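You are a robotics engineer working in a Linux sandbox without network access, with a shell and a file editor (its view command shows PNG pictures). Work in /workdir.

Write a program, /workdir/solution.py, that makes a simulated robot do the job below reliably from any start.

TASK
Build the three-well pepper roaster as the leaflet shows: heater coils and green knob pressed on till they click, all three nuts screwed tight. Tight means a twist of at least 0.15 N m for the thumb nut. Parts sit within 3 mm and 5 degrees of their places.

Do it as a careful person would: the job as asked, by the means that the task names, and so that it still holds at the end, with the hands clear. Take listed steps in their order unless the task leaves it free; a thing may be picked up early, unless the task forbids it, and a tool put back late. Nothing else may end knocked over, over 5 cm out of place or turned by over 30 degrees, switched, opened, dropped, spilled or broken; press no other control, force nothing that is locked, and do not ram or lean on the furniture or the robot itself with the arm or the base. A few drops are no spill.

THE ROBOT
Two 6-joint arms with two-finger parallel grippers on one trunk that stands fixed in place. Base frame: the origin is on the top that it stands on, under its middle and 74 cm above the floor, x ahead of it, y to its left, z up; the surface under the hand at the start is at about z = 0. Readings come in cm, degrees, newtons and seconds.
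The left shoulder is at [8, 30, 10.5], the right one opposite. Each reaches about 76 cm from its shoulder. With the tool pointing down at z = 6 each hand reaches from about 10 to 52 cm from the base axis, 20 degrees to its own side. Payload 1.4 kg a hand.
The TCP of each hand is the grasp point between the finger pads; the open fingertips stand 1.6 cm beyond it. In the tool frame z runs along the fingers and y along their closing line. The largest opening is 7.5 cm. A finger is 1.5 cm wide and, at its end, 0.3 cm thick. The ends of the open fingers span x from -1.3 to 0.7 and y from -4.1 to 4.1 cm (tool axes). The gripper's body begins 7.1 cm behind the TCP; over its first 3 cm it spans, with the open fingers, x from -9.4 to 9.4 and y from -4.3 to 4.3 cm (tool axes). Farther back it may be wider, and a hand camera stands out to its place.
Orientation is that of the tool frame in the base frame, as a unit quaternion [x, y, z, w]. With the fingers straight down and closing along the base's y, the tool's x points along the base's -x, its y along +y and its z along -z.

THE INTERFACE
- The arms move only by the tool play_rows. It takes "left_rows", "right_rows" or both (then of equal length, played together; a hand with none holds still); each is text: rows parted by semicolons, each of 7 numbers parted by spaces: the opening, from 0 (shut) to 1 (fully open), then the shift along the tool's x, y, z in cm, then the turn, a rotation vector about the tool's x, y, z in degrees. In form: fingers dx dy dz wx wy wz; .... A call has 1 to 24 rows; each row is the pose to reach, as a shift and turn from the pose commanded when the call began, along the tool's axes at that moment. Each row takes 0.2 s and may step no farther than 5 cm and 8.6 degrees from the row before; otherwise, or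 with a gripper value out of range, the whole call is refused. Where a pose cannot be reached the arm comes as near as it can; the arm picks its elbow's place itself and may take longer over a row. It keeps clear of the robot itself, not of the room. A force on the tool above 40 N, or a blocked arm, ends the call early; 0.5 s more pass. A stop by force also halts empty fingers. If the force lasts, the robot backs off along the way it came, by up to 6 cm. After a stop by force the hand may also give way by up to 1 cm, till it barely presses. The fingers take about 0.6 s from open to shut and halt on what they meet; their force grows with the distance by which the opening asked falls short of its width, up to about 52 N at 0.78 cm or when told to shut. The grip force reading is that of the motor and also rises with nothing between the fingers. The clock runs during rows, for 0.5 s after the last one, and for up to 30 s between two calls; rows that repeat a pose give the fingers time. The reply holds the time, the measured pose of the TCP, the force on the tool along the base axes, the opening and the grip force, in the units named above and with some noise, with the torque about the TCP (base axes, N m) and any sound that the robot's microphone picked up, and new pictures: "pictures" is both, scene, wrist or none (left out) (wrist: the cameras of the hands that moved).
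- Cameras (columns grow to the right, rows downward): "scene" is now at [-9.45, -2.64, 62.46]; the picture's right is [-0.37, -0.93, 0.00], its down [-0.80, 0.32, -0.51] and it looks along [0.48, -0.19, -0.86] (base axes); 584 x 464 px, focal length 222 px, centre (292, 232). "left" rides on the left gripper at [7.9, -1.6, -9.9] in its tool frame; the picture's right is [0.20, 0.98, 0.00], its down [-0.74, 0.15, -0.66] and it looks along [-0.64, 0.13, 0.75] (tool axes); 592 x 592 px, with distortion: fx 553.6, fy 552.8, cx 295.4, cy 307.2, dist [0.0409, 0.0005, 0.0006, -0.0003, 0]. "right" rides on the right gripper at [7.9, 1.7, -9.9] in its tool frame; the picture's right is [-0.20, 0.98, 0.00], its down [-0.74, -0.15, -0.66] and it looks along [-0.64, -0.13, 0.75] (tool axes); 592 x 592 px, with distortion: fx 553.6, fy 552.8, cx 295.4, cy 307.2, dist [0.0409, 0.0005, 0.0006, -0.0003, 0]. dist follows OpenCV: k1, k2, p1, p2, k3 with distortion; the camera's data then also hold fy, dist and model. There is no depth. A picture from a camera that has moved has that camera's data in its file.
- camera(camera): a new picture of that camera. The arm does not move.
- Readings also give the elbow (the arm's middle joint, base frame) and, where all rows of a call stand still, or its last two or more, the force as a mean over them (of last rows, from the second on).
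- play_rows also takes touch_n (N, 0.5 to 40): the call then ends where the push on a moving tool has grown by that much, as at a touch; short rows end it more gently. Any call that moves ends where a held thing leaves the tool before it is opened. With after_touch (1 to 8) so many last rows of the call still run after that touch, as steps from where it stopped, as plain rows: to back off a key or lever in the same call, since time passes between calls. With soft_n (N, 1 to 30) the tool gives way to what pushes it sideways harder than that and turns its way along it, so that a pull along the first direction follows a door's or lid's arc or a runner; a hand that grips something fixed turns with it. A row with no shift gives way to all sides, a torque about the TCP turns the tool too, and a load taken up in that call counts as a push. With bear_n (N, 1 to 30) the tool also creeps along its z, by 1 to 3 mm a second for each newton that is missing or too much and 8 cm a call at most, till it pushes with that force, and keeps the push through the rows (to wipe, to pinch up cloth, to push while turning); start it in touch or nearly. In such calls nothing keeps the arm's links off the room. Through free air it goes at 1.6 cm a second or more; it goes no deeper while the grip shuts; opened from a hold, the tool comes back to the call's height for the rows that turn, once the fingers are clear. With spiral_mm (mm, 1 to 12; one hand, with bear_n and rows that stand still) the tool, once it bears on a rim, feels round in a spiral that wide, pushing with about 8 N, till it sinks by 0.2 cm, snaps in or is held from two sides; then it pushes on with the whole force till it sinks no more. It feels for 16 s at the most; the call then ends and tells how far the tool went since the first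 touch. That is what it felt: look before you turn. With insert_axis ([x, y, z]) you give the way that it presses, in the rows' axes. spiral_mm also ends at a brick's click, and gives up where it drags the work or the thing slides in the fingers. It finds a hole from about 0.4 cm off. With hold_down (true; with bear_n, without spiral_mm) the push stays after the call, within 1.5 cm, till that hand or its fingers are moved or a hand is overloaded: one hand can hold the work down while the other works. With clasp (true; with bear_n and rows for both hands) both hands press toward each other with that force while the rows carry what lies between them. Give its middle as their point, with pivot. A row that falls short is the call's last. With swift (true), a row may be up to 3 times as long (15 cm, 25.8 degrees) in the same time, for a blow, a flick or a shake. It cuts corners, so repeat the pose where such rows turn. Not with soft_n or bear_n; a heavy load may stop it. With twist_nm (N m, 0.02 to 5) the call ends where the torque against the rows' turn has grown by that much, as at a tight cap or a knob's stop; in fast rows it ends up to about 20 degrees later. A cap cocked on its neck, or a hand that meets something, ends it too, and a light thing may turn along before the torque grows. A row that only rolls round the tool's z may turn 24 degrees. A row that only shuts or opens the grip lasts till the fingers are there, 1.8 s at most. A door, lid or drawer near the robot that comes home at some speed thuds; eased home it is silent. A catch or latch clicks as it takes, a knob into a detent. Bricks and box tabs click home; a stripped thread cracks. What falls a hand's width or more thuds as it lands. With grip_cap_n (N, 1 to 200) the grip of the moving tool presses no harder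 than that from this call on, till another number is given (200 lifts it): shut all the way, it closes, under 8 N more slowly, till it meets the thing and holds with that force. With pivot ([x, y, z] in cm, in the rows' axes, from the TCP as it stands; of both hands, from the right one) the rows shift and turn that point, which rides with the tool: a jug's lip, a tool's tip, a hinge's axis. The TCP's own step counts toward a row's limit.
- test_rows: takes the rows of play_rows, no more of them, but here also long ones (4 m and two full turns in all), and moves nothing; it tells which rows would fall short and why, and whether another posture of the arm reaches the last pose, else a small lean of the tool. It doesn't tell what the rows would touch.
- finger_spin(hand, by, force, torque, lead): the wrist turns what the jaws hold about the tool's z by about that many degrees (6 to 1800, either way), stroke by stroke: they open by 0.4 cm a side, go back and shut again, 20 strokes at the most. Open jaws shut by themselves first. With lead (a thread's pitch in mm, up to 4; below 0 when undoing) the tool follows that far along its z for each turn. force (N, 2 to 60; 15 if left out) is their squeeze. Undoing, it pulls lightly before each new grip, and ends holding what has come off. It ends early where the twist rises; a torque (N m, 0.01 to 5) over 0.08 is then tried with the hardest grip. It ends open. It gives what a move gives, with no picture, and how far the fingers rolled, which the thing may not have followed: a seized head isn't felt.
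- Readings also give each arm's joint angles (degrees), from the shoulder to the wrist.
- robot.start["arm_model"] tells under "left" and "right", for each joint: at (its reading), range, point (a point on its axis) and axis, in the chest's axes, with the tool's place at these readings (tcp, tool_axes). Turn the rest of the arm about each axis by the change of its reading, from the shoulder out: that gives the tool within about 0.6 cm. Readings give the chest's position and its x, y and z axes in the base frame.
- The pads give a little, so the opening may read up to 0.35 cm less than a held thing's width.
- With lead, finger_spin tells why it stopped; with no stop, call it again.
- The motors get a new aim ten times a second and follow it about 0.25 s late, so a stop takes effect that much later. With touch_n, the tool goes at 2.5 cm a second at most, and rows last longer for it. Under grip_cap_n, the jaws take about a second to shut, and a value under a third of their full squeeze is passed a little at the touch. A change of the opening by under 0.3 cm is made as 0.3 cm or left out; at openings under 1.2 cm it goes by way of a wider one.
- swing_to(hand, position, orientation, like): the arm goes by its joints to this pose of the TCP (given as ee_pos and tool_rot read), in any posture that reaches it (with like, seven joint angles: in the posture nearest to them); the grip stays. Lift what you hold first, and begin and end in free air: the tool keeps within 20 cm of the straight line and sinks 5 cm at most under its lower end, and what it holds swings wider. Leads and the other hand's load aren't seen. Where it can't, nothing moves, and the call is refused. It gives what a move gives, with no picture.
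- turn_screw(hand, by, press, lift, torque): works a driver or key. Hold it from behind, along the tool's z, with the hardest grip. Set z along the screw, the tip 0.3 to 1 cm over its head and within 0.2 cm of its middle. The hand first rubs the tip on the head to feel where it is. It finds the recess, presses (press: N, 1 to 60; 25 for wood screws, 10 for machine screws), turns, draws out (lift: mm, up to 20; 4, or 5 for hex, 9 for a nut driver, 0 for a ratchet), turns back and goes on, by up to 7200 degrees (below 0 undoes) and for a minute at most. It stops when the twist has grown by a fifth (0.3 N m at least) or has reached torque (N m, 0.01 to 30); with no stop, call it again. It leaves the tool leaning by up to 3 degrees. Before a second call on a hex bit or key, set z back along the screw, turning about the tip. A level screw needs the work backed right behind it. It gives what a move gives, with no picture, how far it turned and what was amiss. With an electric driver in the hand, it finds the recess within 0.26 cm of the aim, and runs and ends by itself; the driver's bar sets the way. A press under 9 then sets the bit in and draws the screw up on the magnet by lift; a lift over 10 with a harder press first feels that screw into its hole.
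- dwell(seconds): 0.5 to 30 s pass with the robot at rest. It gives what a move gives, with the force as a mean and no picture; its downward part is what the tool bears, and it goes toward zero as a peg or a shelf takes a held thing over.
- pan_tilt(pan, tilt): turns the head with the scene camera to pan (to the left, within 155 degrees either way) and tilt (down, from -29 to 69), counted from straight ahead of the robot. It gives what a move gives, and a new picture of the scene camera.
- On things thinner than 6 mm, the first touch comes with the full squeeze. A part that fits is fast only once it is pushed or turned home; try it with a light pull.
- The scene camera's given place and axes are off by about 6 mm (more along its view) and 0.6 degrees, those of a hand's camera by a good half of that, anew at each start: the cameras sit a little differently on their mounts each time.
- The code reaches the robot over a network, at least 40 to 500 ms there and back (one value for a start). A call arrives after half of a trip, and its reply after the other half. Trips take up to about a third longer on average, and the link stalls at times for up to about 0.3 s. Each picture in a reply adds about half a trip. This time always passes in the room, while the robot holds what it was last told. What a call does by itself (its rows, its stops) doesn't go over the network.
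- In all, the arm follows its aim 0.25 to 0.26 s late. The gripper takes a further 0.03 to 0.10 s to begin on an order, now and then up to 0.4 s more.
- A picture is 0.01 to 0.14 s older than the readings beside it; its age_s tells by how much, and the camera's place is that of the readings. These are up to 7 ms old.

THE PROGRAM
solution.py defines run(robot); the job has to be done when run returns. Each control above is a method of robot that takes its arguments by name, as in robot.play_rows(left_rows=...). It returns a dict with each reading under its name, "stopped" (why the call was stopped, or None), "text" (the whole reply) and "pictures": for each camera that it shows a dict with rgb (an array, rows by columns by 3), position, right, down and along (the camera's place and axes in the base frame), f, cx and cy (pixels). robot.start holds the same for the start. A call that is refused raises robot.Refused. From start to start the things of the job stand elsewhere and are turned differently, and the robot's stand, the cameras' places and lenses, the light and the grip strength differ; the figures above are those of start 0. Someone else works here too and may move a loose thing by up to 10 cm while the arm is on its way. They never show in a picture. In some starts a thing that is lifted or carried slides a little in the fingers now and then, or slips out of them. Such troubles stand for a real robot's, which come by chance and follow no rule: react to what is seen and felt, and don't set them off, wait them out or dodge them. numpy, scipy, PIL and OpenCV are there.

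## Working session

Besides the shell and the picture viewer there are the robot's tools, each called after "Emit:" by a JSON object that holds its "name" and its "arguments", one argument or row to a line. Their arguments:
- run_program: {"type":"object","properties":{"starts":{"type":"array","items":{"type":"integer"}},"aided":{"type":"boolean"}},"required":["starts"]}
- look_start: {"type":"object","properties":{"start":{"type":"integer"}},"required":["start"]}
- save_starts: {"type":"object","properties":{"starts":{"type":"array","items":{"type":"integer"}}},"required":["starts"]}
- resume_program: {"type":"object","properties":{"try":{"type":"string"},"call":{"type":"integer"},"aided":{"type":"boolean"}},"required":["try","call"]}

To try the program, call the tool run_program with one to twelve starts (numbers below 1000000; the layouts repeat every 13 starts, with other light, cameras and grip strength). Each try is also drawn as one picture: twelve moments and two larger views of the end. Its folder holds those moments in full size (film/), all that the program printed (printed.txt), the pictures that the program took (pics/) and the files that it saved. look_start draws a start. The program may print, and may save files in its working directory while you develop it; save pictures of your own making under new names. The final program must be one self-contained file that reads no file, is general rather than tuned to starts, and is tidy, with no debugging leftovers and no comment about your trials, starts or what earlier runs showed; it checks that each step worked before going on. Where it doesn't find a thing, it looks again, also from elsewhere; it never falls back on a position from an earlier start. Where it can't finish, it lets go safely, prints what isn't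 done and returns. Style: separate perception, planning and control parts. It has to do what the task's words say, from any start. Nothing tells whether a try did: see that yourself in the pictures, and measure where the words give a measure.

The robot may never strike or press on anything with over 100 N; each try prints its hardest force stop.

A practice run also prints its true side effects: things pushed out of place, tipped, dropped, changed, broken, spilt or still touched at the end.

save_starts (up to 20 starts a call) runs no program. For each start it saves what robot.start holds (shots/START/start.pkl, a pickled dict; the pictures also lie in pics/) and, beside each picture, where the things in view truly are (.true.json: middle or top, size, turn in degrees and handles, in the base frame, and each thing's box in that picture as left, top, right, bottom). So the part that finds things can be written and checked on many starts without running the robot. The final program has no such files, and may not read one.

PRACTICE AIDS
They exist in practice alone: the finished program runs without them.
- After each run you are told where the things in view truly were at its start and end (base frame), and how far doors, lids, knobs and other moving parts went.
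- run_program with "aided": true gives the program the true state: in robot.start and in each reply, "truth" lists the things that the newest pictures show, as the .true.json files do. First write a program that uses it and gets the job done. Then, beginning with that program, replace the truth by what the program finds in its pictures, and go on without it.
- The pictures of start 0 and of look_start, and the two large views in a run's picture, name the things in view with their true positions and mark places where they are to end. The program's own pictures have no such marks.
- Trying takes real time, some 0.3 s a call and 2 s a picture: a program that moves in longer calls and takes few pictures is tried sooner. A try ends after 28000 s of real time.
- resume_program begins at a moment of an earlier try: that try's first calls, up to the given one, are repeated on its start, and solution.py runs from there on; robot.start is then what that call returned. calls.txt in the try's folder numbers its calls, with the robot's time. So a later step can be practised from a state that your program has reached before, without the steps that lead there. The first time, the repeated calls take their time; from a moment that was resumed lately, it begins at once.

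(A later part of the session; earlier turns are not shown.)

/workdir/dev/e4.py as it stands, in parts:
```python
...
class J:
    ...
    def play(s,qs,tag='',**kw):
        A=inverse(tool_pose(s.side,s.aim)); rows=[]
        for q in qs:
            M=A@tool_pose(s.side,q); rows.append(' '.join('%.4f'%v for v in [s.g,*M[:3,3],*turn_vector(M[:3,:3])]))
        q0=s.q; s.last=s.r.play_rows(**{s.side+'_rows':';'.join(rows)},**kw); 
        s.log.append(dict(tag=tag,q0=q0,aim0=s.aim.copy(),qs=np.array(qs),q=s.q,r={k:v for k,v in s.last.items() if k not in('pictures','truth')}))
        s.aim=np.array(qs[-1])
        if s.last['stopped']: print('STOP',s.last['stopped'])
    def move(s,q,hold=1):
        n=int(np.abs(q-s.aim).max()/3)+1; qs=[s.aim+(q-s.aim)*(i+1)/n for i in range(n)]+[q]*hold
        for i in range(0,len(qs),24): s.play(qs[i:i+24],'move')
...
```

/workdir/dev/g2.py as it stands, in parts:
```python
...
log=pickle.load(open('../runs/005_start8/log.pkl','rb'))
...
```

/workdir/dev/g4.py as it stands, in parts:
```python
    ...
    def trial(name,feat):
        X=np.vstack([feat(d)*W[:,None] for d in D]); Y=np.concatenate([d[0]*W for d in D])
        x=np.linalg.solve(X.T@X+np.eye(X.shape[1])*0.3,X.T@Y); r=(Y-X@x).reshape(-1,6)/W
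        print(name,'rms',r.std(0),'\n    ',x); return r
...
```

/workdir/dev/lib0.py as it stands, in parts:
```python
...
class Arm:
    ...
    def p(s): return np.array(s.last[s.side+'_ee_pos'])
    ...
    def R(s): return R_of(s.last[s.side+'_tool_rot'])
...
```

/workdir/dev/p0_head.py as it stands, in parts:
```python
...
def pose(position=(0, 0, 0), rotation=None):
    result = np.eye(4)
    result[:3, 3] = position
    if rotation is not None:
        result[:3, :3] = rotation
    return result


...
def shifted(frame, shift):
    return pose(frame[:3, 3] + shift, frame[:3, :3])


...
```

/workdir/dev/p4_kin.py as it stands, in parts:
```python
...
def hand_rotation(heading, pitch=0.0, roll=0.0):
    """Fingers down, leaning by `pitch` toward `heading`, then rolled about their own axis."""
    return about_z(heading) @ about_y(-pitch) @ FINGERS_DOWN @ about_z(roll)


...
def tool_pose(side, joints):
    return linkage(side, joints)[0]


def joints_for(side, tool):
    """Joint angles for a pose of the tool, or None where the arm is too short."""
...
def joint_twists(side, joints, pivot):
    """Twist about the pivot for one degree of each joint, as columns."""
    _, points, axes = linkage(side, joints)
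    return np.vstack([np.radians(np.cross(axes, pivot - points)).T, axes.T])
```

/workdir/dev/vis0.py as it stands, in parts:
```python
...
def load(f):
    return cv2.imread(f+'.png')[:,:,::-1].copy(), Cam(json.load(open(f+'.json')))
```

```bash
cd /workdir; cat dev/g3.py dev/geo.py dev/lib0.py dev/e4.py dev/g7.py dev/mont.py; cat dev/ba.py
```

```text
from ba import *
import g2
from g2 import mkviews,log
G=dict(d=4.4,ro=3.8,ri=3.6,zf=3.7,zr=4.5,rod=6.8,zd=2.6,rp=8.6,zp=3.2,rp2=8.3,zt=15.6,rr=0.3,R=9.4,z0=0.5,R0=9.2,
 wr=3.0,wi=2.6,wh=11.2,w0=0.2,cr=3.5,ci=3.1,ch=7.4,sr=9.0,si=8.7,sh=11.2,s1=1.4,s2=9.5,sw=0.4,pr=9.3,pt=0.3,ph=3.1,pd=4.4,kr=0.7,shaft=11.6,zs=3.4,zb=2.3)
def shapes(G):
    s=[Solid(G['R'],G['z0'],G['zd'],BLACK),Solid(G['rp'],G['zd'],G['zp'],PLINTH),Solid(G['rp2'],G['zp'],G['zf'],PLINTH)]
    s+=[Solid(G['ro'],G['zf'],G['zr'],BRASS,at=G['d']*direction(a),bore=G['ri']) for a in (0,120,240)]
    s+=[Solid(G['rr'],G['zf'],G['zt'],STEEL,at=G['rod']*direction(a)) for a in (60,180,300)]
    s+=[Solid(3.0,0,2.0,BLACK,at=(-11.4,0),outlined=False),Solid(0.3,G['zb'],G['zs'],STEEL,at=(-G['shaft'],0))]
    return dict(base=s,
     well=[Solid(G['wr'],G['w0'],G['wh'],(CLAY,CLAY,CLAY_INSIDE),bore=G['wi']),Solid(2.7,0.2,1,CLAY_INSIDE,outlined=False)],
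     coil=[Solid(G['cr'],0,G['ch'],(COIL_RIM,COIL_SIDE,COIL_INSIDE),bore=G['ci'])],
     shell=[Solid(G['sr'],0,G['sh'],(ENAMEL_RIM,ENAMEL,ENAMEL),bore=G['si'])]+[Solid(G['sr']+0.01,z,z+G['sw'],RED,bore=G['sr']-0.05) for z in (G['s1'],G['s2'])],
     plate=[Solid(G['pr'],0,G['pt'],PLATE_FACE,holes=[(*(G['pd']*direction(a))[:2],G['ph']) for a in (0,120,240)]),Solid(G['kr'],G['pt'],2.8,BLACK)])
K={'roaster base':'base','clay well':'well','heater coil':'coil','roaster shell':'shell','roaster top plate':'plate'}
things=[]
for t in json.load(open('../shots/8/pics/000_scene.true.json'))['things']:
    if t['name'] in K:
        T=pose([*t['centre'][:2],0],about_z(t['yaw']+90))
        if K[t['name']]=='base': T=T@pose([2.1,0,0])
        things.append([K[t['name']],T])
if __name__=='__main__':
    vs=mkviews()
    for v,f in zip(vs,pickle.load(open('/tmp/frames.pkl','rb'))): v.frame=f
    bundle(vs,things[:1],shapes,G,['ro','ri','zf','zr','rod','zd','rp','zp','rp2','z0','rr','R'],iters=(8,6,5,4,3))
    bundle(vs,things,shapes,G,[k for k in G if k not in ('R0','sh','wh','ch','pt','ph','pd','pr','kr','zb')],iters=(10,8,6,5,4,3,3,2.5))
    S=shapes(G)
    sheet([draw(vs[i],[Outline(vs[i],[Body(k,T,S[k]) for k,T in things])],sc=1.5) for i in (0,22)],2)
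    pickle.dump([v.frame for v in vs],open('/tmp/frames2.pkl','wb'))
    for v in vs:
        tcp=np.array(v.l['r'][v.l['side']+'_ee_pos']); print(v.l['side'],motion_twist(v.frame@inverse(v.read),tcp))
import sys,json,copy
exec(open('/workdir/dev/p0_head.py').read()); exec(open('/workdir/dev/p1_shapes.py').read()); exec(open('/workdir/dev/p2_vision.py').read())
np.set_printoptions(precision=2,suppress=True,linewidth=200)
def loadv(f):
    d=json.load(open(f+'.json')); d['rgb']=cv2.imread(f+'.png')[:,:,::-1]; v=View(d); v.name=f.split('/')[-1]; v.read=v.frame.copy(); return v
def draw(v,outs,sc=1,res=True,rot=True):
    im=cv2.resize(v.rgb.astype(np.uint8),None,fx=sc,fy=sc,interpolation=cv2.INTER_CUBIC).copy()
    h=cv2.resize(v.hidden.astype(np.uint8),None,fx=sc,fy=sc,interpolation=cv2.INTER_NEAREST)
    im[(h>0)&(cv2.erode(h,np.ones((3,3)))==0)]=(255,0,255)
    for o in outs:
        if not len(o): continue
        off,w=o.search(3)
        for p,a,b in zip(o.pixels,off,w):
            c=(0,255,0) if b>0.2 and abs(a)<1 else (255,255,0) if b>0.2 else (255,0,0)
            q=((p+0.5)*sc-0.5).round().astype(int); cv2.rectangle(im,tuple(q),tuple(q+(1 if sc>1 else 0)),c,-1)
    return im[::-1,::-1] if rot and im.shape[0]==im.shape[1] else im
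def sheet(ims,cols,out='/tmp/m1.png'):
    h=max(i.shape[0] for i in ims); w=max(i.shape[1] for i in ims)
    W=np.zeros((h*((len(ims)+cols-1)//cols),w*min(cols,len(ims)),3),np.uint8)
    for k,i in enumerate(ims): W[k//cols*h:k//cols*h+i.shape[0],k%cols*w:k%cols*w+i.shape[1]]=i
    cv2.imwrite(out,W[:,:,::-1])
import numpy as np, pickle, time, os
from scipy.spatial.transform import Rotation as Rot
import cv2
np.set_printoptions(precision=2,suppress=True,linewidth=200)
def R_of(q): return Rot.from_quat(q).as_matrix()
def rz(a): return Rot.from_euler('z',a,degrees=True).as_matrix()
def ry(a): return Rot.from_euler('y',a,degrees=True).as_matrix()
def rx(a): return Rot.from_euler('x',a,degrees=True).as_matrix()
R0=np.diag([-1.,1,-1])
def down(yaw=0.0, pitch=0.0, roll=0.0):
    """heading yaw, fingers leaning out by pitch, rolled about own axis"""
    return rz(yaw)@ry(-pitch)@R0@rz(roll)
J1={'left':np.array([6.,30,10.49]),'right':np.array([6.,-30,10.49])}
LO=np.array([-148,-88,2,-88,2,-118.]); HI=np.array([173,118,175,88,178,118.])
L1=26.403; L2=np.hypot(24.498,5.995); A2=np.degrees(np.arctan2(5.995,24.498)); L3=7.4; L4=16.625; OFF=4.4
def ik(side,p,R):
    sg=-1 if side=='left' else 1
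    W=p-L4*R[:,2]-OFF*R[:,0]-J1[side]
    h=np.arctan2(W[1],W[0]); e=np.array([np.cos(h),np.sin(h),0]); n=np.array([-e[1],e[0],0])
    z=R[:,2]; pitch=np.arctan2(z@e,-z[2]); 
    u=np.array([np.sin(pitch),-np.cos(pitch)])
    w=np.array([W@e-2,W[2]])-L3*u
    d=np.linalg.norm(w)
    c=(L1**2+L2**2-d*d)/(2*L1*L2)
    if abs(c)>1: return None
    el=np.degrees(np.arccos(c))
    b=np.degrees(np.arccos(np.clip((L1**2+d*d-L2**2)/(2*L1*d),-1,1)))
    q2=np.degrees(np.arctan2(w[0],w[1]))-b
    q3=180-el+A2
    q4=270-np.degrees(pitch)-q2-q3-90
    s5=np.degrees(np.arcsin(np.clip(z@n,-1,1)))
    Rb=rz(np.degrees(h))@ry(-np.degrees(pitch))@rx(s5)@R0
    M=Rb.T@R; r6=np.degrees(np.arctan2(M[1,0],M[0,0]))
    return np.array([sg*np.degrees(h),q2,q3,q4,90-sg*s5,sg*r6])
def margin(side,p,R):
    q=ik(side,np.array(p,float),R)
    return -99 if q is None else float(np.minimum(q-LO,HI-q).min())
def heading(side,p): return np.degrees(np.arctan2(p[1]-J1[side][1],p[0]-6))

class Arm:
    def __init__(s,robot,side):
        s.r=robot; s.side=side; s.last=robot.start
        s.cp=np.array(s.last[side+'_ee_pos']); s.cR=R_of(s.last[side+'_tool_rot']); s.g=s.last[side+'_finger_gap']/7.5
        s.g=min(s.g,1)
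    @property
    def p(s): return np.array(s.last[s.side+'_ee_pos'])
    @property
    def R(s): return R_of(s.last[s.side+'_tool_rot'])
    @property
    def q(s): return np.array(s.last[s.side+'_joint angles'])[[0,1,3,4,5,6]]
    @property
    def F(s): return np.array(s.last[s.side+'_contact_force'])
    def go(s,p,R=None,g=None,step=3.0,hold=0,pics=None,check=True,**kw):
        p=np.array(p,float); R=s.cR if R is None else R
        if g is not None: s.g=g
        while True:
            d=s.cR.T@(p-s.cp); w=Rot.from_matrix(s.cR.T@R).as_rotvec(degrees=True)
            n=max(1,int(np.ceil(max(np.linalg.norm(d)/step,np.linalg.norm(w)/7))))
            if check:
                for f in np.linspace(0,1,n+1)[1:]:
                    mg=margin(s.side,s.cp+s.cR@d*f,s.cR@Rot.from_rotvec(w*f,degrees=True).as_matrix())
                    if mg<0: raise RuntimeError('unreachable %s %s f=%s m=%s'%(s.side,p,f,mg))
            m=min(n,24-hold)
            fr=[(i+1)/n for i in range(m)]; fr+= [fr[-1]]*hold
            rows=';'.join(' '.join('%.3f'%v for v in [s.g,*(d*f),*(w*f)]) for f in fr)
            k=dict(kw)
            if m==n and pics: k['pictures']=pics
            s.last=s.r.play_rows(**{s.side+'_rows':rows},**k)
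            s.cp=s.cp+s.cR@d*fr[-1]; s.cR=s.cR@Rot.from_rotvec(w*fr[-1],degrees=True).as_matrix()
            if s.last['stopped']:
                print('STOPPED',s.last['stopped']); s.cp=s.p; s.cR=s.R; return s.last
            if m==n: return s.last
    def rep(s,tag=''):
        print(tag,s.side,'t',s.last['time_s'],'cmd',s.cp,'err',s.p-s.cp,'rot',Rot.from_matrix(s.R@s.cR.T).as_rotvec(degrees=True),'q',s.q,'dq',s.q-ik(s.side,s.cp,s.cR),'F',s.F,'gap',s.last[s.side+'_finger_gap'],s.last[s.side+'_grasp_force'])
import pickle
np.set_printoptions(precision=2,suppress=True,linewidth=200)
class J:
    def __init__(s,robot,side):
        s.r=robot;s.side=side;s.last=robot.start;s.aim=s.q.copy();s.g=1.0;s.log=[]
    @property
    def T(s): return pose(s.last[s.side+'_ee_pos'],Rotation.from_quat(s.last[s.side+'_tool_rot']).as_matrix())
    @property
    def q(s): return joints_for(s.side,s.T)
    def play(s,qs,tag='',**kw):
        A=inverse(tool_pose(s.side,s.aim)); rows=[]
        for q in qs:
            M=A@tool_pose(s.side,q); rows.append(' '.join('%.4f'%v for v in [s.g,*M[:3,3],*turn_vector(M[:3,:3])]))
        q0=s.q; s.last=s.r.play_rows(**{s.side+'_rows':';'.join(rows)},**kw); 
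        s.log.append(dict(tag=tag,q0=q0,aim0=s.aim.copy(),qs=np.array(qs),q=s.q,r={k:v for k,v in s.last.items() if k not in('pictures','truth')}))
        s.aim=np.array(qs[-1])
        if s.last['stopped']: print('STOP',s.last['stopped'])
    def move(s,q,hold=1):
        n=int(np.abs(q-s.aim).max()/3)+1; qs=[s.aim+(q-s.aim)*(i+1)/n for i in range(n)]+[q]*hold
        for i in range(0,len(qs),24): s.play(qs[i:i+24],'move')
def run(robot):
    A=J(robot,'right'); rng=np.random.default_rng(0)
    T=A.T; A.move(joints_for('right',shifted(T,[0,0,1])))
    A.move(joints_for('right',pose([T[0,3],T[1,3],26],hand_rotation(0,28))))
    q0=joints_for('right',pose([36,-30,25],hand_rotation(0,30))); A.move(q0)
    # slow ramps, all joints at once
    for k in range(36):
        d=0.25 if (k<10 or k>=26) else -0.25
        A.play([A.aim+d*np.array([.5,1,-1,1,1,1])],'ramp'); print('ramp',A.aim-q0,A.q-q0,A.q-A.aim)
    for k in range(3):
        A.play([A.aim]*3,'wait'); print('wait',A.q-q0)
    f=np.array([.33,.7,.85,.8,.7,.7]); b=np.array([0,0,.25,0,0,0])
    for n,size in [(1,.2),(1,.6),(1,2),(4,.6),(4,2)]:
        E=[]
        for k in range(10):
            q=A.q; d=rng.uniform(.5,1,6)*size*np.where(rng.random(6)<.5+.1*(q0-q),1,-1)
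            qs=[q+d*(i+1)/n+f*np.sign(d)-b for i in range(n)]
            A.play(qs,'step'); E.append((A.q-q-d)*np.sign(d))
        print(n,size,'mean',np.mean(E,0),'sd',np.std(E,0))
    pickle.dump(A.log,open('log.pkl','wb'))
from geo import *
import pickle,lib0
from scipy.optimize import least_squares
log=[l for l in pickle.load(open('../runs/007_start7/log.pkl','rb')) if l['tag']=='finger']
data=[]
for l in log:
    s=l['side']; v=View(l['pics'][s]); r=l['r']; T=pose(r[s+'_ee_pos'],lib0.R_of(r[s+'_tool_rot']))
    v.frame=inverse(T)@v.frame; v.nom=v.frame.copy()
    g=cv2.GaussianBlur(v.rgb.max(2),(0,0),0.8); m=(g<(88 if s=='left' else 105)).astype(np.uint8)
    m=cv2.morphologyEx(m,cv2.MORPH_OPEN,np.ones((3,3)))
    if s=='left': m[:400][:,:]&=1
    sd=ndimage.distance_transform_edt(1-m)-ndimage.distance_transform_edt(m); sd=sd-0.5*np.sign(sd)
    data.append((s,v,r[s+'_finger_gap'],sd.astype(np.float32),m))
for s in ('left','right'):
    M=np.mean([d[1].nom for d in data if d[0]==s],0); print(s,M[:3,3],turn_vector(M[:3,:3]))
Z=[1.6,0.6,-0.6,-2.6,-4.8,-6.3]
P0=np.array([[0.6,-0.6,0,0.25],[0.65,-1.5,0,0.4],[0.7,-2.7,0,0.6],[0.75,-4.7,0.05,1.3],[0.8,-8.5,0.1,2.2],[0.8,-9.9,0.1,2.3]])
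def hulls(v,P,gap):
    out=[]
    for sg in (-1,1):
        R=[v.project(np.array([[x,sg*(gap/2+y),z] for x in p[:2] for y in p[2:]])) for p,z in zip(P,Z)]
        out+=[np.vstack([a,b]) for a,b in zip(R,R[1:])]
    return out
from scipy.spatial import ConvexHull
cont=[]
for s,v,gap,sd,m in data:
    yy,xx=np.nonzero((m>0)&(cv2.erode(m,np.ones((3,3)))==0)); p=np.c_[xx,yy].astype(float)[::3]
    p=p[(p[:,1]<500)&(p[:,0]>3)&(p[:,0]<588)&(p[:,1]>150)]
    gy,gx=np.gradient(cv2.GaussianBlur(sd,(0,0),1.5)); n=unit(np.c_[gx[p[:,1].astype(int),p[:,0].astype(int)],gy[p[:,1].astype(int),p[:,0].astype(int)]])
    cont.append(p+0.5*n)
def dist(v,P,gap,p):
    return np.min([(p@ConvexHull(h).equations[:,:2].T+ConvexHull(h).equations[:,2]).max(1) for h in hulls(v,P,gap)],0)
keep=[np.abs(dist(d[1],P0,d[2],c))<25 for d,c in zip(data,cont)]
def res(x):
    P=x[:24].reshape(6,4); r=[]
    for (s,v,gap,sd,m),c,k in zip(data,cont,keep):
        v.frame=shifted(v.nom,x[24:27] if s=='left' else x[27:30]); r.append(dist(v,P,gap,c[k]))
    return np.concatenate(r+[(P-P0).ravel()*3,[(P[0,0]-0.6)*100],x[24:]*1])
x=np.r_[P0.ravel(),np.zeros(6)]
for fs in (8,3,1,0.6): x=least_squares(res,x,loss='cauchy',f_scale=fs,diff_step=None,max_nfev=25).x
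print(x[:24].reshape(6,4)); print(x[24:]); r=res(x); print(np.median(np.abs(r)))
ims=[]
for (s,v,gap,sd,m) in data:
    k=np.zeros((592,592),np.uint8)
    for h in hulls(v,x[:24].reshape(6,4),gap): cv2.fillConvexPoly(k,cv2.convexHull((h*16).astype(np.int32)),1,shift=4)
    v.hidden=k>0; ims.append(draw(v,[])[:430])
sheet([ims[i] for i in (0,2,3,4,6,7)],3)
import sys,glob
from PIL import Image, ImageDraw
def mont(fs,out='/tmp/m1.png',cols=3,sc=1.0,rot=True):
    ims=[]
    for f in fs:
        im=Image.open(f).convert('RGB')
        if rot and 'scene' not in f and im.size==(592,592): im=im.rotate(180)
        im=im.resize((int(im.width*sc),int(im.height*sc)),Image.LANCZOS)
        ImageDraw.Draw(im).text((4,4),f.split('/')[-1],fill=(255,255,0)); ims.append(im)
    w=max(i.width for i in ims);h=max(i.height for i in ims)
    W=Image.new('RGB',(w*min(cols,len(ims)),h*((len(ims)+cols-1)//cols)))
    for i,im in enumerate(ims): W.paste(im,((i%cols)*w,(i//cols)*h))
    W.save(out)
if __name__=='__main__':
    a=sys.argv[1:]; mont(a[3:],a[0],int(a[1]),float(a[2]))
from geo import *
import pickle,time
exec(open('p3_fit.py').read())
def repoint(loc,so,sn):
    """move body-frame points from old solid so to the same place on new solid sn"""
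    circ_o=[(so.x,so.y,so.radius)]+so.holes; circ_n=[(sn.x,sn.y,sn.radius)]+sn.holes
    d=np.array([np.abs(np.hypot(loc[:,0]-x,loc[:,1]-y)-r) for x,y,r in circ_o]); k=d.argmin(0)
    co=np.array(circ_o)[k]; cn=np.array(circ_n)[k]
    e=unit(loc[:,:2]-co[:,:2]); out=loc.copy()
    out[:,:2]+=cn[:,:2]-co[:,:2]+e*(cn[:,2:]-co[:,2:])
    f=(loc[:,2]-so.foot)/(so.top-so.foot); out[:,2]=sn.foot+f*(sn.top-sn.foot)
    return out
def bundle(views,things,shapes,G,free,iters=(6,5,4,3,3,2.5,2.5),camsd=(1.5,3),possd=0.04,verbose=True):
    """things: list of [kind,frame]; views may carry .things of their own"""
    T0=[t[1].copy() for t in things]
    for reach in iters:
        S=shapes(G); Sd={k:shapes({**G,k:G[k]+0.01}) for k in free}
        ng=len(free); nt=len(things); n=ng+3*nt+6*len(views); rows=[];offs=[];ws=[];own=[]
        for vi,v in enumerate(views):
            bodies=[Body(k,T,S[k]) for k,T in things]
            o=Outline(v,bodies,spacing=6)
            if not len(o): continue
            off,w=o.search(reach); J=np.zeros((len(o),n),np.float32)
            sl=o.slopes(v.eye); J[:,ng+3*nt+6*vi:ng+3*nt+6*vi+6]=sl
            for ow in np.unique(o.owners):
                m=o.owners==ow; b=bodies[ow//100]; loc=carry(inverse(b.frame),o.points[m])
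                J[m,ng+3*(ow//100):ng+3*(ow//100)+2]=sl[m,:2]
                J[m,ng+3*(ow//100)+2]=np.radians(np.cross(o.points[m]-b.place,sl[m,:3]))[:,2]
                for gi,k in enumerate(free):
                    d=(repoint(loc,b.solids[ow%100],Sd[k][b.kind][ow%100])-loc)@b.frame[:3,:3].T/0.01
                    J[m,gi]=(d*sl[m,:3]).sum(1)
            rows.append(J);offs.append(off);ws.append(w); own+=[(bodies[a//100].kind,a%100) for a in o.owners]
        J=np.vstack(rows);off=np.concatenate(offs);w=np.concatenate(ws)
        P=np.r_[np.full(ng,1/0.3**2),np.tile([1/possd**2,1/possd**2,1/1.0],nt),np.tile([1/camsd[0]**2]*3+[1/camsd[1]**2]*3,len(views))]
        x0=np.zeros(n)
        for ti,t in enumerate(things): x0[ng+3*ti:ng+3*ti+2]=(t[1]-T0[ti])[:2,3]
        for vi,v in enumerate(views): x0[ng+3*nt+6*vi:ng+3*nt+6*vi+6]=motion_twist(inverse(v.frame@inverse(v.read)),v.eye)
        x=np.zeros(n)
        for sc in np.geomspace(reach,max(0.3*reach,0.7),4):
            r=off-J@x.astype(np.float32); tw=(w/(1+(r/sc)**2)**2/9).astype(np.float32)
            H=(J.T@(tw[:,None]*J)).astype(float)+np.diag(P); x=np.linalg.solve(H,J.T@(tw*off)-P*x0)
        for gi,k in enumerate(free): G[k]=round(float(G[k]+x[gi]),3)
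        for ti,t in enumerate(things):
            a=x[ng+3*ti:ng+3*ti+3]; t[1]=pose(t[1][:3,3]+[a[0],a[1],0],about_z(a[2])@t[1][:3,:3])
        for vi,v in enumerate(views): v.frame=inverse(twist_motion(x[ng+3*nt+6*vi:ng+3*nt+6*vi+6],v.eye.copy()))@v.frame
        if verbose: print(reach,'share %.3f'%((w*np.exp(-.5*r**2/1.44)).sum()/len(w)))
    sd=np.sqrt(np.diag(np.linalg.inv(H)))
    print({k:(G[k],round(float(sd[i]),3)) for i,k in enumerate(free)})
    own=np.array([f'{a}{b}' for a,b in own]); print({k:round(float((w*np.exp(-.5*r**2/1.44))[own==k].mean()),2) for k in np.unique(own)})
    print([ (t[0],(t[1]-T)[:2,3].round(2)) for t,T in zip(things,T0)])
    return G
```

View /workdir/start0/pics/000_scene.png

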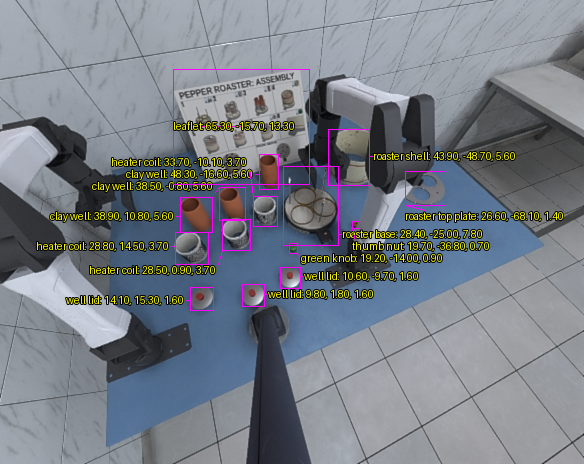

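```bash
cd /workdir/dev; cat > e6.py <<'EOF'
exec(open('/workdir/dev/e4.py').read().split('def run')[0])
def run(robot):
    A=J(robot,'left'); rng=np.random.default_rng(0)
    T=A.T; A.move(joints_for('left',shifted(T,[0,0,1])))
    q0=joints_for('left',pose([36,34,16],hand_rotation(8,25))); A.move(q0)
    f=np.array([.33,.7,.85,.9,.8,.7]); b=np.array([0,0.1,.25,0,0,0])
    for name,amps,rep in [('d1',np.linspace(1.7,.6,12),1),('d2',np.linspace(1.5,.6,8),2),('d3',np.linspace(2.4,.8,16),1)]:
        E=[];P=[]
        for k in range(7):
            q=q0+rng.uniform(-1,1,6)
            sg=np.array([1,1,-1,1,1,1])
            qs=[q-b+f*a*sg*(-1)**i for i,a in enumerate(amps) for _ in range(rep)]+[q-b]
            A.play(qs,name); E.append(A.q-q); P.append(A.T[:3,3]-tool_pose('left',q)[:3,3])
        print(name,'mean',np.mean(E,0),'sd',np.std(E,0),'pos',np.mean(P,0),np.std(P,0))
    A.g=0.0
    for pitch,hd in ((10,8),(28,8),(20,50)):
        A.move(joints_for('left',pose([36,34,5],hand_rotation(hd,pitch))))
        for z in (2,1,0,-1,-2,-3,-4,-2,0):
            q=joints_for('left',pose([36,34,z],hand_rotation(hd,pitch)))
            A.play([A.aim+(q-A.aim)*i/3 for i in (1,2,3,3,3)],'press'); r=A.last
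            F=np.array(r['left_contact_force']); M=np.array(r['left_moment'])
            tau=np.degrees(joint_twists('left',A.q,A.T[:3,3])[:3]).T@F/100+joint_twists('left',A.q,A.T[:3,3])[3:].T@M
            print(pitch,z,A.T[:3,3],'dq',A.q-A.aim,'F',F,'tau',tau)
            if r['stopped'] or F[2]>30: break
        A.move(joints_for('left',pose([36,34,5],hand_rotation(hd,pitch))))
    pickle.dump(A.log,open('log.pkl','wb'))
EOF
cat p0_head.py p4_kin.py e6.py > ../solution.py; cat g5.py | head -60; python -c "
import json;d=json.load(open('../shots/0/pics/000_scene.true.json'));print(d.keys());print(d['things'][:3])"
```

```text
from geo import *
import pickle
from kin0 import fk
import lib0
log=pickle.load(open('../runs/005_start8/log.pkl','rb'))
st=pickle.load(open('../shots/8/start.pkl','rb'))
for side in ('left','right'):
    T=[];Q=[];Gv=[]
    for l in log:
        if l['side']!=side: continue
        r=l['r']; p=np.array(r[side+'_ee_pos']); R=lib0.R_of(r[side+'_tool_rot'])
        q=np.array(r[side+'_joint angles']); P,A,pts,axs=fk(st['arm_model'][side],q,full=True)
        idx=[0,1,3,4,5,6]; pts=np.array(pts)[idx]; axs=np.array(axs)[idx]
        J=np.array([np.r_[np.cross(a,p-c)/100,a] for a,c in zip(axs,pts)]).T
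        T.append(J.T@np.r_[r[side+'_contact_force'],r[side+'_moment']]); Q.append(lib0.ik(side,p,R)-lib0.ik(side,l['cp'],l['cR']))
    T=np.array(T);Q=np.array(Q)
    for j in range(6):
        a=np.polyfit(np.radians(Q[:,j]),T[:,j],1); print(side,j,'kp %.1f off %.2f res %.2f'%(a[0],a[1],np.std(T[:,j]-np.polyval(a,np.radians(Q[:,j])))),np.sort(Q[:,j]))
print(log[-1]['r']['text'])
dict_keys(['time_s', 'things'])
[{'name': 'roaster base', 'centre': [28.4, -25.0, 7.8], 'size': [18.8, 23.0, 15.6], 'yaw': -90.0, 'tilt': 0, 'foot_top_z': [0.0, 15.6], 'box': [283, 166, 338, 245]}, {'name': 'clay well', 'centre': [48.3, -16.6, 5.6], 'size': [6.0, 6.0, 11.2], 'yaw': -75.0, 'tilt': 0, 'foot_top_z': [0.0, 11.2], 'box': [259, 154, 278, 189]}, {'name': 'clay well', 'centre': [38.5, -0.8, 5.6], 'size': [6.0, 6.0, 11.2], 'yaw': -93.0, 'tilt': 0, 'foot_top_z': [0.0, 11.2], 'box': [219, 187, 245, 220]}]
```

Emit:
{"name": "run_program", "arguments": {
  "starts": [0],
  "aided": true
}}

```text
start 0: the program ran to its end; ended at 129 s after 47 calls; force stops 0; side effects: none; picture: runs/008_start0/film.png
truly, at the start (base frame, cm): roaster base middle [28.4, -25.0, 7.8], turned -90.0 degrees; clay well middle [48.3, -16.6, 5.6], turned -75.0 degrees; clay well middle [38.5, -0.8, 5.6], turned -93.0 degrees; clay well middle [38.9, 10.8, 5.6], turned -110.0 degrees; roaster shell middle [43.9, -48.7, 5.6], turned -88.0 degrees; roaster top plate middle [26.6, -68.1, 1.4], turned -58.0 degrees; well lid middle [10.6, -9.7, 1.6], turned -56.0 degrees; well lid middle [9.8, 1.8, 1.6], turned -70.0 degrees; well lid middle [14.1, 15.3, 1.6], turned -100.0 degrees; heater coil middle [33.7, -10.1, 3.7], turned -96.0 degrees; heater coil middle [28.5, 0.9, 3.7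], turned -80.0 degrees; heater coil middle [28.8, 14.5, 3.7], turned -98.0 degrees; thumb nut middle [19.7, -36.8, 0.7], turned -115.0 degrees; green knob middle [19.2, -14.0, 0.9], turned -111.0 degrees; leaflet middle [65.3, -15.7, 13.3], turned -92.0 degrees
truly, at the end (base frame, cm): roaster base middle [28.4, -25.0, 7.8], turned -90.0 degrees; clay well middle [48.3, -16.6, 5.6], turned -75.0 degrees; clay well middle [38.5, -0.8, 5.6], turned -93.0 degrees; clay well middle [38.9, 10.8, 5.6], turned -110.0 degrees; roaster shell middle [43.9, -48.7, 5.6], turned -88.0 degrees; roaster top plate middle [26.6, -68.1, 1.4], turned -58.0 degrees; well lid middle [10.6, -9.7, 1.6], turned -56.0 degrees; well lid middle [9.8, 1.8, 1.6], turned -70.0 degrees; well lid middle [14.1, 15.3, 1.6], turned -100.0 degrees; heater coil middle [33.7, -10.1, 3.7], turned -96.0 degrees; heater coil middle [28.5, 0.9, 3.7], turned -80.0 degrees; heater coil middle [28.8, 14.5, 3.7], turned -98.0 degrees; thumb nut middle [19.7, -36.8, 0.7], turned -115.0 degrees; green knob middle [19.2, -14.0, 0.9], turned -111.0 degrees; leaflet middle [65.3, -15.7, 13.3], turned -92.0 degrees
04 -0.06 -0.11] sd [0.07 0.11 0.17 0.15 0.15 0.13] pos [0.04 0.02 0.04] [0.04 0.05 0.04]
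d3 mean [ 0.04  0.19 -0.27  0.08  0.02 -0.03] sd [0.2  0.2  0.28 0.12 0.11 0.21] pos [ 0.09 -0.    0.04] [0.13 0.08 0.1 ]
10 2 [36.22 33.93  2.7 ] dq [ 0.12 -0.87 -0.66  0.73 -0.19 -0.26] F [0.2 0.7 1.6] tau [-0.12 -0.39 -0.39  0.02  0.1  -0.11]
10 1 [36.27 33.94  1.81] dq [ 0.11 -1.12 -0.64  0.72 -0.21 -0.27] F [0.1 0.3 2.3] tau [-0.08 -0.64 -0.55 -0.01  0.03 -0.02]
10 0 [36.27 33.95  1.49] dq [ 0.09 -1.73 -1.61  2.41 -0.2  -0.28] F [0.2 0.  9.1] tau [ 0.02 -2.54 -2.11  0.   -0.03 -0.  ]
10 -1 [36.27 33.95  1.44] dq [ 0.08 -2.86 -2.61  4.44 -0.2  -0.18] F [-0.7  0.6 17.1] tau [-0.13 -4.7  -3.63  0.23  0.07 -0.1 ]
10 -2 [36.29 33.91  1.4 ] dq [ 0.16 -4.16 -3.47  6.37 -0.21 -0.22] F [-1.9  1.  23.1] tau [-0.33 -6.3  -4.63  0.48  0.15 -0.09]
10 -3 [36.17 33.95  1.1 ] dq [ 0.05 -5.36 -3.81  7.91 -0.22 -0.21] F [-3.2 -0.5 29.2] tau [ 0.08 -7.87 -5.5   0.8  -0.05 -0.05]
10 -4 [35.98 33.95  0.94] dq [ 0.01 -6.73 -4.32 10.01 -0.21 -0.25] F [-6.4 -0.9 35.4] tau [ 0.05 -9.28 -5.75  1.57 -0.06 -0.02]
28 2 [36.15 33.98  2.6 ] dq [-0.   -0.85 -0.52  0.72 -0.21 -0.26] F [-0.5  0.6  2.6] tau [-0.17 -0.66 -0.6  -0.06  0.12 -0.07]
28 1 [36.28 33.96  1.64] dq [ 0.07 -0.78 -0.66  0.64 -0.21 -0.3 ] F [ 0.1 -0.1  2.8] tau [ 0.04 -0.69 -0.75 -0.12 -0.05  0.01]
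28 0 [36.26 33.96  1.36] dq [-0.   -1.71 -1.73  2.79 -0.35 -0.34] F [-3.7  0.  12.5] tau [-0.07 -3.12 -2.3  -0.    0.08 -0.11]
28 -1 [36.23 34.02  1.31] dq [-0.08 -3.35 -2.62  5.07 -0.26 -0.31] F [-7.9 -1.4 22. ] tau [ 0.14 -5.36 -3.52  0.32 -0.09 -0.  ]
28 -2 [36.12 33.99  1.  ] dq [-0.05 -4.88 -3.02  6.89 -0.22 -0.18] F [-11.6  -1.4  30.3] tau [-0.01 -7.31 -4.59  0.52 -0.   -0.03]
20 2 [36.18 34.05  2.71] dq [-0.26 -0.76 -0.87  0.99 -0.43 -0.43] F [-0.4  0.7  2.5] tau [-0.18 -0.6  -0.47  0.08  0.11 -0.09]
20 1 [36.13 34.03  1.67] dq [-0.2  -0.98 -0.52  0.75 -0.39 -0.49] F [-0.8  0.6  1.9] tau [-0.14 -0.4  -0.16  0.19  0.08 -0.12]
20 0 [36.18 34.04  1.49] dq [-0.21 -1.8  -1.71  2.75 -0.4  -0.5 ] F [-1.9 -1.  11.5] tau [ 0.25 -2.98 -2.17  0.22 -0.06 -0.07]
20 -1 [36.18 34.04  1.44] dq [-0.21 -2.95 -2.88  5.07 -0.4  -0.5 ] F [-2.5 -0.6 20.5] tau [ 0.05 -5.45 -4.26  0.1   0.05 -0.04]
20 -2 [36.13 34.01  1.32] dq [-0.1  -4.5  -3.4   6.85 -0.24 -0.29] F [-6.5 -1.1 27.3] tau [ 0.06 -7.04 -4.66  0.77  0.03 -0.13]
20 -3 [36.05 34.01  1.07] dq [-0.15 -5.62 -4.18  8.93 -0.35 -0.57] F [-8.3 -2.5 33.3] tau [ 0.32 -8.49 -5.42  1.09 -0.08 -0.08]
```

```bash
cd /workdir/dev; head -3 ../runs/008_start0/printed.txt; cat g4.py; python - <<'EOF'
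import pickle,numpy as np
np.set_printoptions(precision=2,suppress=True,linewidth=200)
L=pickle.load(open('../runs/008_start0/log.pkl','rb'))
print(L[-3]['r']['text'])
print([k for k in L[-1]['r']])
for l in L:
    if l['tag']=='d2': print(l['q']-l['qs'][-1], l['r']['time_s'])
EOF
```

```text
d1 mean [ 0.04 -0.   -0.33  0.31  0.07 -0.05] sd [0.13 0.31 0.38 0.29 0.04 0.2 ] pos [-0.01  0.    0.14] [0.22 0.09 0.3 ]
d2 mean [-0.05  0.08 -0.15  0.04 -0.06 -0.11] sd [0.07 0.11 0.17 0.15 0.15 0.13] pos [0.04 0.02 0.04] [0.04 0.05 0.04]
d3 mean [ 0.04  0.19 -0.27  0.08  0.02 -0.03] sd [0.2  0.2  0.28 0.12 0.11 0.21] pos [ 0.09 -0.    0.04] [0.13 0.08 0.1 ]
from geo import *
import pickle
from scipy.optimize import least_squares
from kin0 import fk
import lib0
from g2 import mkviews
st=pickle.load(open('../shots/8/start.pkl','rb'))
vs=mkviews(); fr=pickle.load(open('/tmp/frames2.pkl','rb'))
for side in ('left','right'):
    D=[]
    for v,f in zip(vs,fr):
        if v.l['side']!=side: continue
        r=v.l['r']; p=np.array(r[side+'_ee_pos']); R=lib0.R_of(r[side+'_tool_rot'])
        q=np.array(r[side+'_joint angles']); P,A,pts,axs=fk(st['arm_model'][side],q,full=True)
        idx=[0,1,3,4,5,6]; pts=np.array(pts)[idx]; axs=np.array(axs)[idx]
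        piv=p+R@[0,0,6]
        y=motion_twist(f@inverse(v.read),piv)
        J=np.array([np.r_[np.radians(np.cross(a,piv-c)),a] for a,c in zip(axs,pts)]).T
        Jm=np.zeros((6,6)); Jm[:3,:3]=R; 
        for k in range(3): Jm[:3,3+k]=np.radians(np.cross(R[:,k],piv-v.read[:3,3])); Jm[3:,3+k]=R[:,k]
        dq=q[idx]-lib0.ik(side,v.l['cp'],v.l['cR'])
        masses=[(1.5,(pts[1]+pts[2])/2,2),(1.0,(pts[2]+pts[3])/2,3),(0.5,pts[3],3),(0.4,pts[4],4),(0.9,p+R@[-3,0,-11],6)]
        tau=np.array([sum(m*9.81*np.cross(c-pts[j],[0,0,-1])@axs[j]/100 for m,c,n in masses if j<n) for j in range(6)])
        cm=inverse(pose(p,R))@v.read
        D.append((y,J,Jm,dq,tau,q[idx],cm))
    print(side,'cam in tool',np.array([d[6][:3,3] for d in D]).mean(0),np.array([d[6][:3,3] for d in D]).std(0))
    W=np.array([1/0.04]*3+[1/0.1]*3)
    def trial(name,feat):
        X=np.vstack([feat(d)*W[:,None] for d in D]); Y=np.concatenate([d[0]*W for d in D])
        x=np.linalg.solve(X.T@X+np.eye(X.shape[1])*0.3,X.T@Y); r=(Y-X@x).reshape(-1,6)/W
        print(name,'rms',r.std(0),'\n    ',x); return r
    trial('mount',lambda d:d[2])
    trial('mount+off',lambda d:np.c_[d[2],d[1]])
    trial('mount+off+grav',lambda d:np.c_[d[2],d[1],d[1]*d[4]])
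    trial('mount+off+dq',lambda d:np.c_[d[2],d[1],d[1]*np.tanh(d[3]*2)])
    r=trial('mount+off+grav+dq',lambda d:np.c_[d[2],d[1],d[1]*d[4],d[1]*np.tanh(d[3]*2)])
    r=trial('mount+off+grav+dq+base',lambda d:np.c_[d[2],d[1],d[1]*d[4],d[1]*np.tanh(d[3]*2),np.eye(6)])
    print(np.c_[r,np.array([d[4] for d in D])])
time_s: 125.4
left_ee_pos: [36.13, 34.01, 1.32]
left_tool_rot: [-0.415, 0.892, 0.069, 0.165]
left_contact_force: [-6.5, -1.1, 27.3]
left_mean force: [-5.7, -0.89, 26.24]
left_moment: [-0.2, 0.08, 0.01]
left_finger_gap: 0.0
left_grasp_force: 40.2
left_joint angles: [-5.7, 5.2, 0.0, 125.1, 34.0, 103.5, 42.2]
left_elbow: [10.32, 30.4, 36.81]
right_ee_pos: [30.63, -29.92, 12.51]
right_tool_rot: [0.005, 1.0, -0.003, -0.006]
right_contact_force: [-0.8, -0.3, 0.6]
right_mean force: [0.14, 0.1, 0.26]
right_moment: [-0.03, -0.01, 0.02]
right_finger_gap: 7.5
right_grasp_force: 0.1
right_joint angles: [0.2, 4.5, 0.0, 100.0, 76.2, 90.3, 0.8]
right_elbow: [10.09, -30.0, 36.8]
left joints allow a turn about the tool's z of: [170.0, -70.0]
chest position: [-0.01, -0.0, 10.49]
chest axes: [[1.0, 0.0, 0.0003], [0.0, 1.0, 0.0003], [-0.0003, -0.0003, 1.0]]
head pan, tilt: [-21.9, 59.1]
['stopped', 'text', 'time_s', 'left_ee_pos', 'left_tool_rot', 'left_contact_force', 'left_moment', 'left_finger_gap', 'left_grasp_force', 'left_joint angles', 'left_elbow', 'right_ee_pos', 'right_tool_rot', 'right_contact_force', 'right_moment', 'right_finger_gap', 'right_grasp_force', 'right_joint angles', 'right_elbow', "left joints allow a turn about the tool's z of", 'chest position', 'chest axes', 'head pan, tilt']
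[-0.05  0.    0.41 -0.17 -0.01 -0.23] 31.1
[-0.14  0.37 -0.16  0.26 -0.08 -0.14] 35.2
[-0.01  0.1   0.24 -0.02  0.1  -0.06] 39.2
[-0.06  0.23  0.16 -0.06 -0.32 -0.3 ] 43.3
[ 0.1   0.21 -0.01  0.21 -0.06  0.12] 47.4
[-0.13  0.2   0.04 -0.07 -0.19 -0.09] 51.4
[-0.07  0.12  0.02  0.14  0.13 -0.04] 55.5
```

```bash
cd /workdir/dev; ls /tmp/frames2.pkl; sed -e "s/^    trial('mount'.*//; s/^    trial('mount+off'.*//; s/^    trial('mount+off+grav',.*//; s/^    trial('mount+off+dq'.*//; s/^    r=trial('mount+off+grav+dq',.*//" g4.py | sed '$d' > g4b.py; cat >> g4b.py <<'EOF'
    KP=np.array([80,80,80,10,10,10.])
    trial('same coef',lambda d:np.c_[d[2],d[1],d[1]*(d[4]+KP*np.radians(d[3])),np.eye(6)])
    trial('same coef+signgrav',lambda d:np.c_[d[2],d[1],d[1]*(d[4]+KP*np.radians(d[3])),d[1]*np.tanh((d[4]+KP*np.radians(d[3]))*80/KP*3),np.eye(6)])
    trial('grav+signgrav+dq',lambda d:np.c_[d[2],d[1],d[1]*d[4],d[1]*np.tanh(d[4]*80/KP*3),d[1]*np.tanh(d[3]*2),np.eye(6)])
    print(np.array([d[4] for d in D]).min(0),np.array([d[4] for d in D]).max(0))
EOF
python g4b.py; python - <<'EOF'
import pickle,glob,numpy as np
from scipy.spatial.transform import Rotation as R
np.set_printoptions(precision=2,suppress=True,linewidth=200)
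for s in (0,1,2,4,8,12):
    st=pickle.load(open(f'../shots/{s}/start.pkl','rb'))
    o=[]
    for sd in('left','right'):
        Rm=R.from_quat(st[sd+'_tool_rot']).as_matrix(); p=st['pictures'][sd]
        o+=list(Rm.T@(np.array(p['position'])-st[sd+'_ee_pos']))
    print(s,np.array(o),st['chest position'],st['head pan, tilt'],np.array(st['pictures']['scene']['position']),st['pictures']['scene']['f'],st['arm_model']['left'].keys() if s==0 and hasattr(st['arm_model']['left'],'keys') else '')
EOF
```

```text
/tmp/frames2.pkl
left cam in tool [ 7.86 -1.67 -9.89] [0.04 0.04 0.02]
mount+off+grav+dq+base rms [0.05 0.04 0.09 0.09 0.07 0.09] 
     [ 0.24  0.12 -0.26 -0.04 -0.52 -0.28 -0.61  0.36  0.8  -1.45 -1.15  0.9   0.    0.01 -0.12  0.37  1.3   0.39  0.23 -0.07  0.01  0.03  0.11  0.06 -0.92  0.2   0.25  0.41 -0.63 -0.52]
same coef rms [0.05 0.04 0.09 0.1  0.07 0.09] 
     [ 0.24  0.12 -0.29 -0.05 -0.55 -0.29 -0.69  0.61 -0.61 -0.91 -1.22  0.84  0.29 -0.01  0.01  0.17  0.95  0.5  -0.94  0.2   0.    0.48 -0.61 -0.52]
same coef+signgrav rms [0.05 0.04 0.09 0.1  0.06 0.09] 
     [ 0.24  0.13 -0.29 -0.05 -0.56 -0.26 -0.69 -0.58 -0.31 -0.45 -1.22  0.85  0.07 -0.01  0.01  0.16  0.69  1.    0.13  1.23 -0.31 -0.44  0.05 -0.08 -0.94  0.19 -0.01  0.48 -0.61 -0.52]
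grav+signgrav+dq rms [0.04 0.04 0.09 0.09 0.07 0.09] 
     [ 0.24  0.11 -0.26 -0.06 -0.5  -0.29 -0.59 -0.51  0.55 -0.78 -1.12  0.85  0.    0.01 -0.15  0.41 -0.14  0.9   0.    0.85  0.55 -0.78  0.16 -0.04  0.23 -0.07  0.01  0.03  0.13  0.07 -0.92  0.2   0.31
  0.35 -0.62 -0.47]
[ 0.    0.84  5.6   0.37 -0.12 -0.06] [0.   7.07 6.29 0.91 0.18 0.07]
right cam in tool [ 7.91  1.68 -9.94] [0.05 0.03 0.02]
mount+off+grav+dq+base rms [0.04 0.04 0.08 0.05 0.05 0.06] 
     [ 0.12 -0.08  0.22  0.24 -0.28 -0.25 -0.47 -0.11 -0.16  0.13 -1.04  0.01  0.    0.04  0.02 -0.29  1.02 -0.41  0.27  0.06  0.08  0.06  0.09  0.08 -0.29 -0.01  0.08  0.04 -0.28  0.25]
same coef rms [0.04 0.04 0.08 0.05 0.06 0.07] 
     [ 0.11 -0.09  0.3   0.24 -0.3  -0.33 -0.47 -0.26  0.1  -0.43 -1.09 -0.01  0.33  0.04  0.05  0.21  0.77  0.34 -0.28 -0.04  0.3   0.06 -0.32  0.13]
same coef+signgrav rms [0.04 0.03 0.08 0.05 0.05 0.05] 
     [ 0.12 -0.11  0.27  0.25 -0.3  -0.36 -0.54 -0.13  0.06 -0.23 -1.13  0.01 -0.24  0.04  0.05  0.22  0.52 -0.06  0.32 -0.13  0.06 -0.23  0.07  0.07 -0.31 -0.01  0.28  0.04 -0.33  0.19]
grav+signgrav+dq rms [0.04 0.04 0.08 0.05 0.05 0.06] 
     [ 0.12 -0.08  0.22  0.24 -0.27 -0.25 -0.47 -0.06 -0.09  0.07 -1.04  0.01  0.    0.04  0.02 -0.29  0.96  0.13  0.   -0.06 -0.09  0.07  0.01 -0.04  0.27  0.06  0.08  0.06  0.09  0.09 -0.29 -0.01  0.08
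  0.04 -0.28  0.25]
[ 0.    2.84  5.57  0.37 -0.17 -0.06] [0.   9.21 6.15 0.73 0.21 0.05]
0 [ 7.85 -1.57 -9.93  7.86  1.61 -9.92] [-0.01, -0.0, 10.49] [-21.9, 59.1] [-9.45 -2.64 62.46] 222.5 dict_keys(['at', 'range', 'point', 'axis', 'slides', 'tcp', 'tool_axes'])
1 [ 7.96 -1.68 -9.92  7.87  1.68 -9.95] [0.01, 0.01, 10.49] [-21.8, 58.7] [-9.4  -2.64 62.5 ] 275.5 
2 [ 7.94 -1.71 -9.9   7.95  1.7  -9.91] [-0.0, 0.0, 10.5] [-21.4, 56.0] [-9.08 -2.71 62.85] 246.6 
4 [ 7.95 -1.64 -9.98  7.85  1.68 -9.96] [0.01, 0.01, 10.5] [-0.8, 59.8] [-9.03 -0.1  62.37] 262.6 
8 [ 7.87 -1.72 -9.9   7.96  1.66 -9.92] [0.0, 0.0, 10.49] [1.7, 62.6] [-9.37  0.2  62.04] 299.0 
12 [ 7.88 -1.57 -9.94  7.85  1.6  -9.94] [-0.02, 0.01, 10.5] [-23.2, 59.8] [-9.59 -2.74 62.37] 289.7 
```

```bash
cd /workdir/dev
ls ../runs/004_start8/pics ../runs/003*/pics | head -60; python mont.py /tmp/m1.png 3 0.6 $(ls ../runs/004_start8/pics/*right.png | head -9)
```

```text
../runs/003_start8/pics:
000_left.json
000_left.png
000_right.json
000_right.png
000_scene.json
000_scene.png
003_left.json
003_left.png
004_left.json
004_left.png
006_left.json
006_left.png
007_left.json
007_left.png
009_left.json
009_left.png
009_scene.json
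009_scene.png

../runs/004_start8/pics:
000_left.json
000_left.png
000_right.json
000_right.png
000_scene.json
000_scene.png
006_left.json
006_left.png
007_left.json
007_left.png
008_left.json
008_left.png
009_left.json
009_left.png
011_left.json
011_left.png
012_left.json
012_left.png
013_left.json
013_left.png
014_left.json
014_left.png
016_left.json
016_left.png
017_left.json
017_left.png
019_left.json
019_left.png
020_left.json
020_left.png
021_left.json
021_left.png
023_right.json
023_right.png
024_right.json
024_right.png
025_right.json
025_right.png
028_right.json
```

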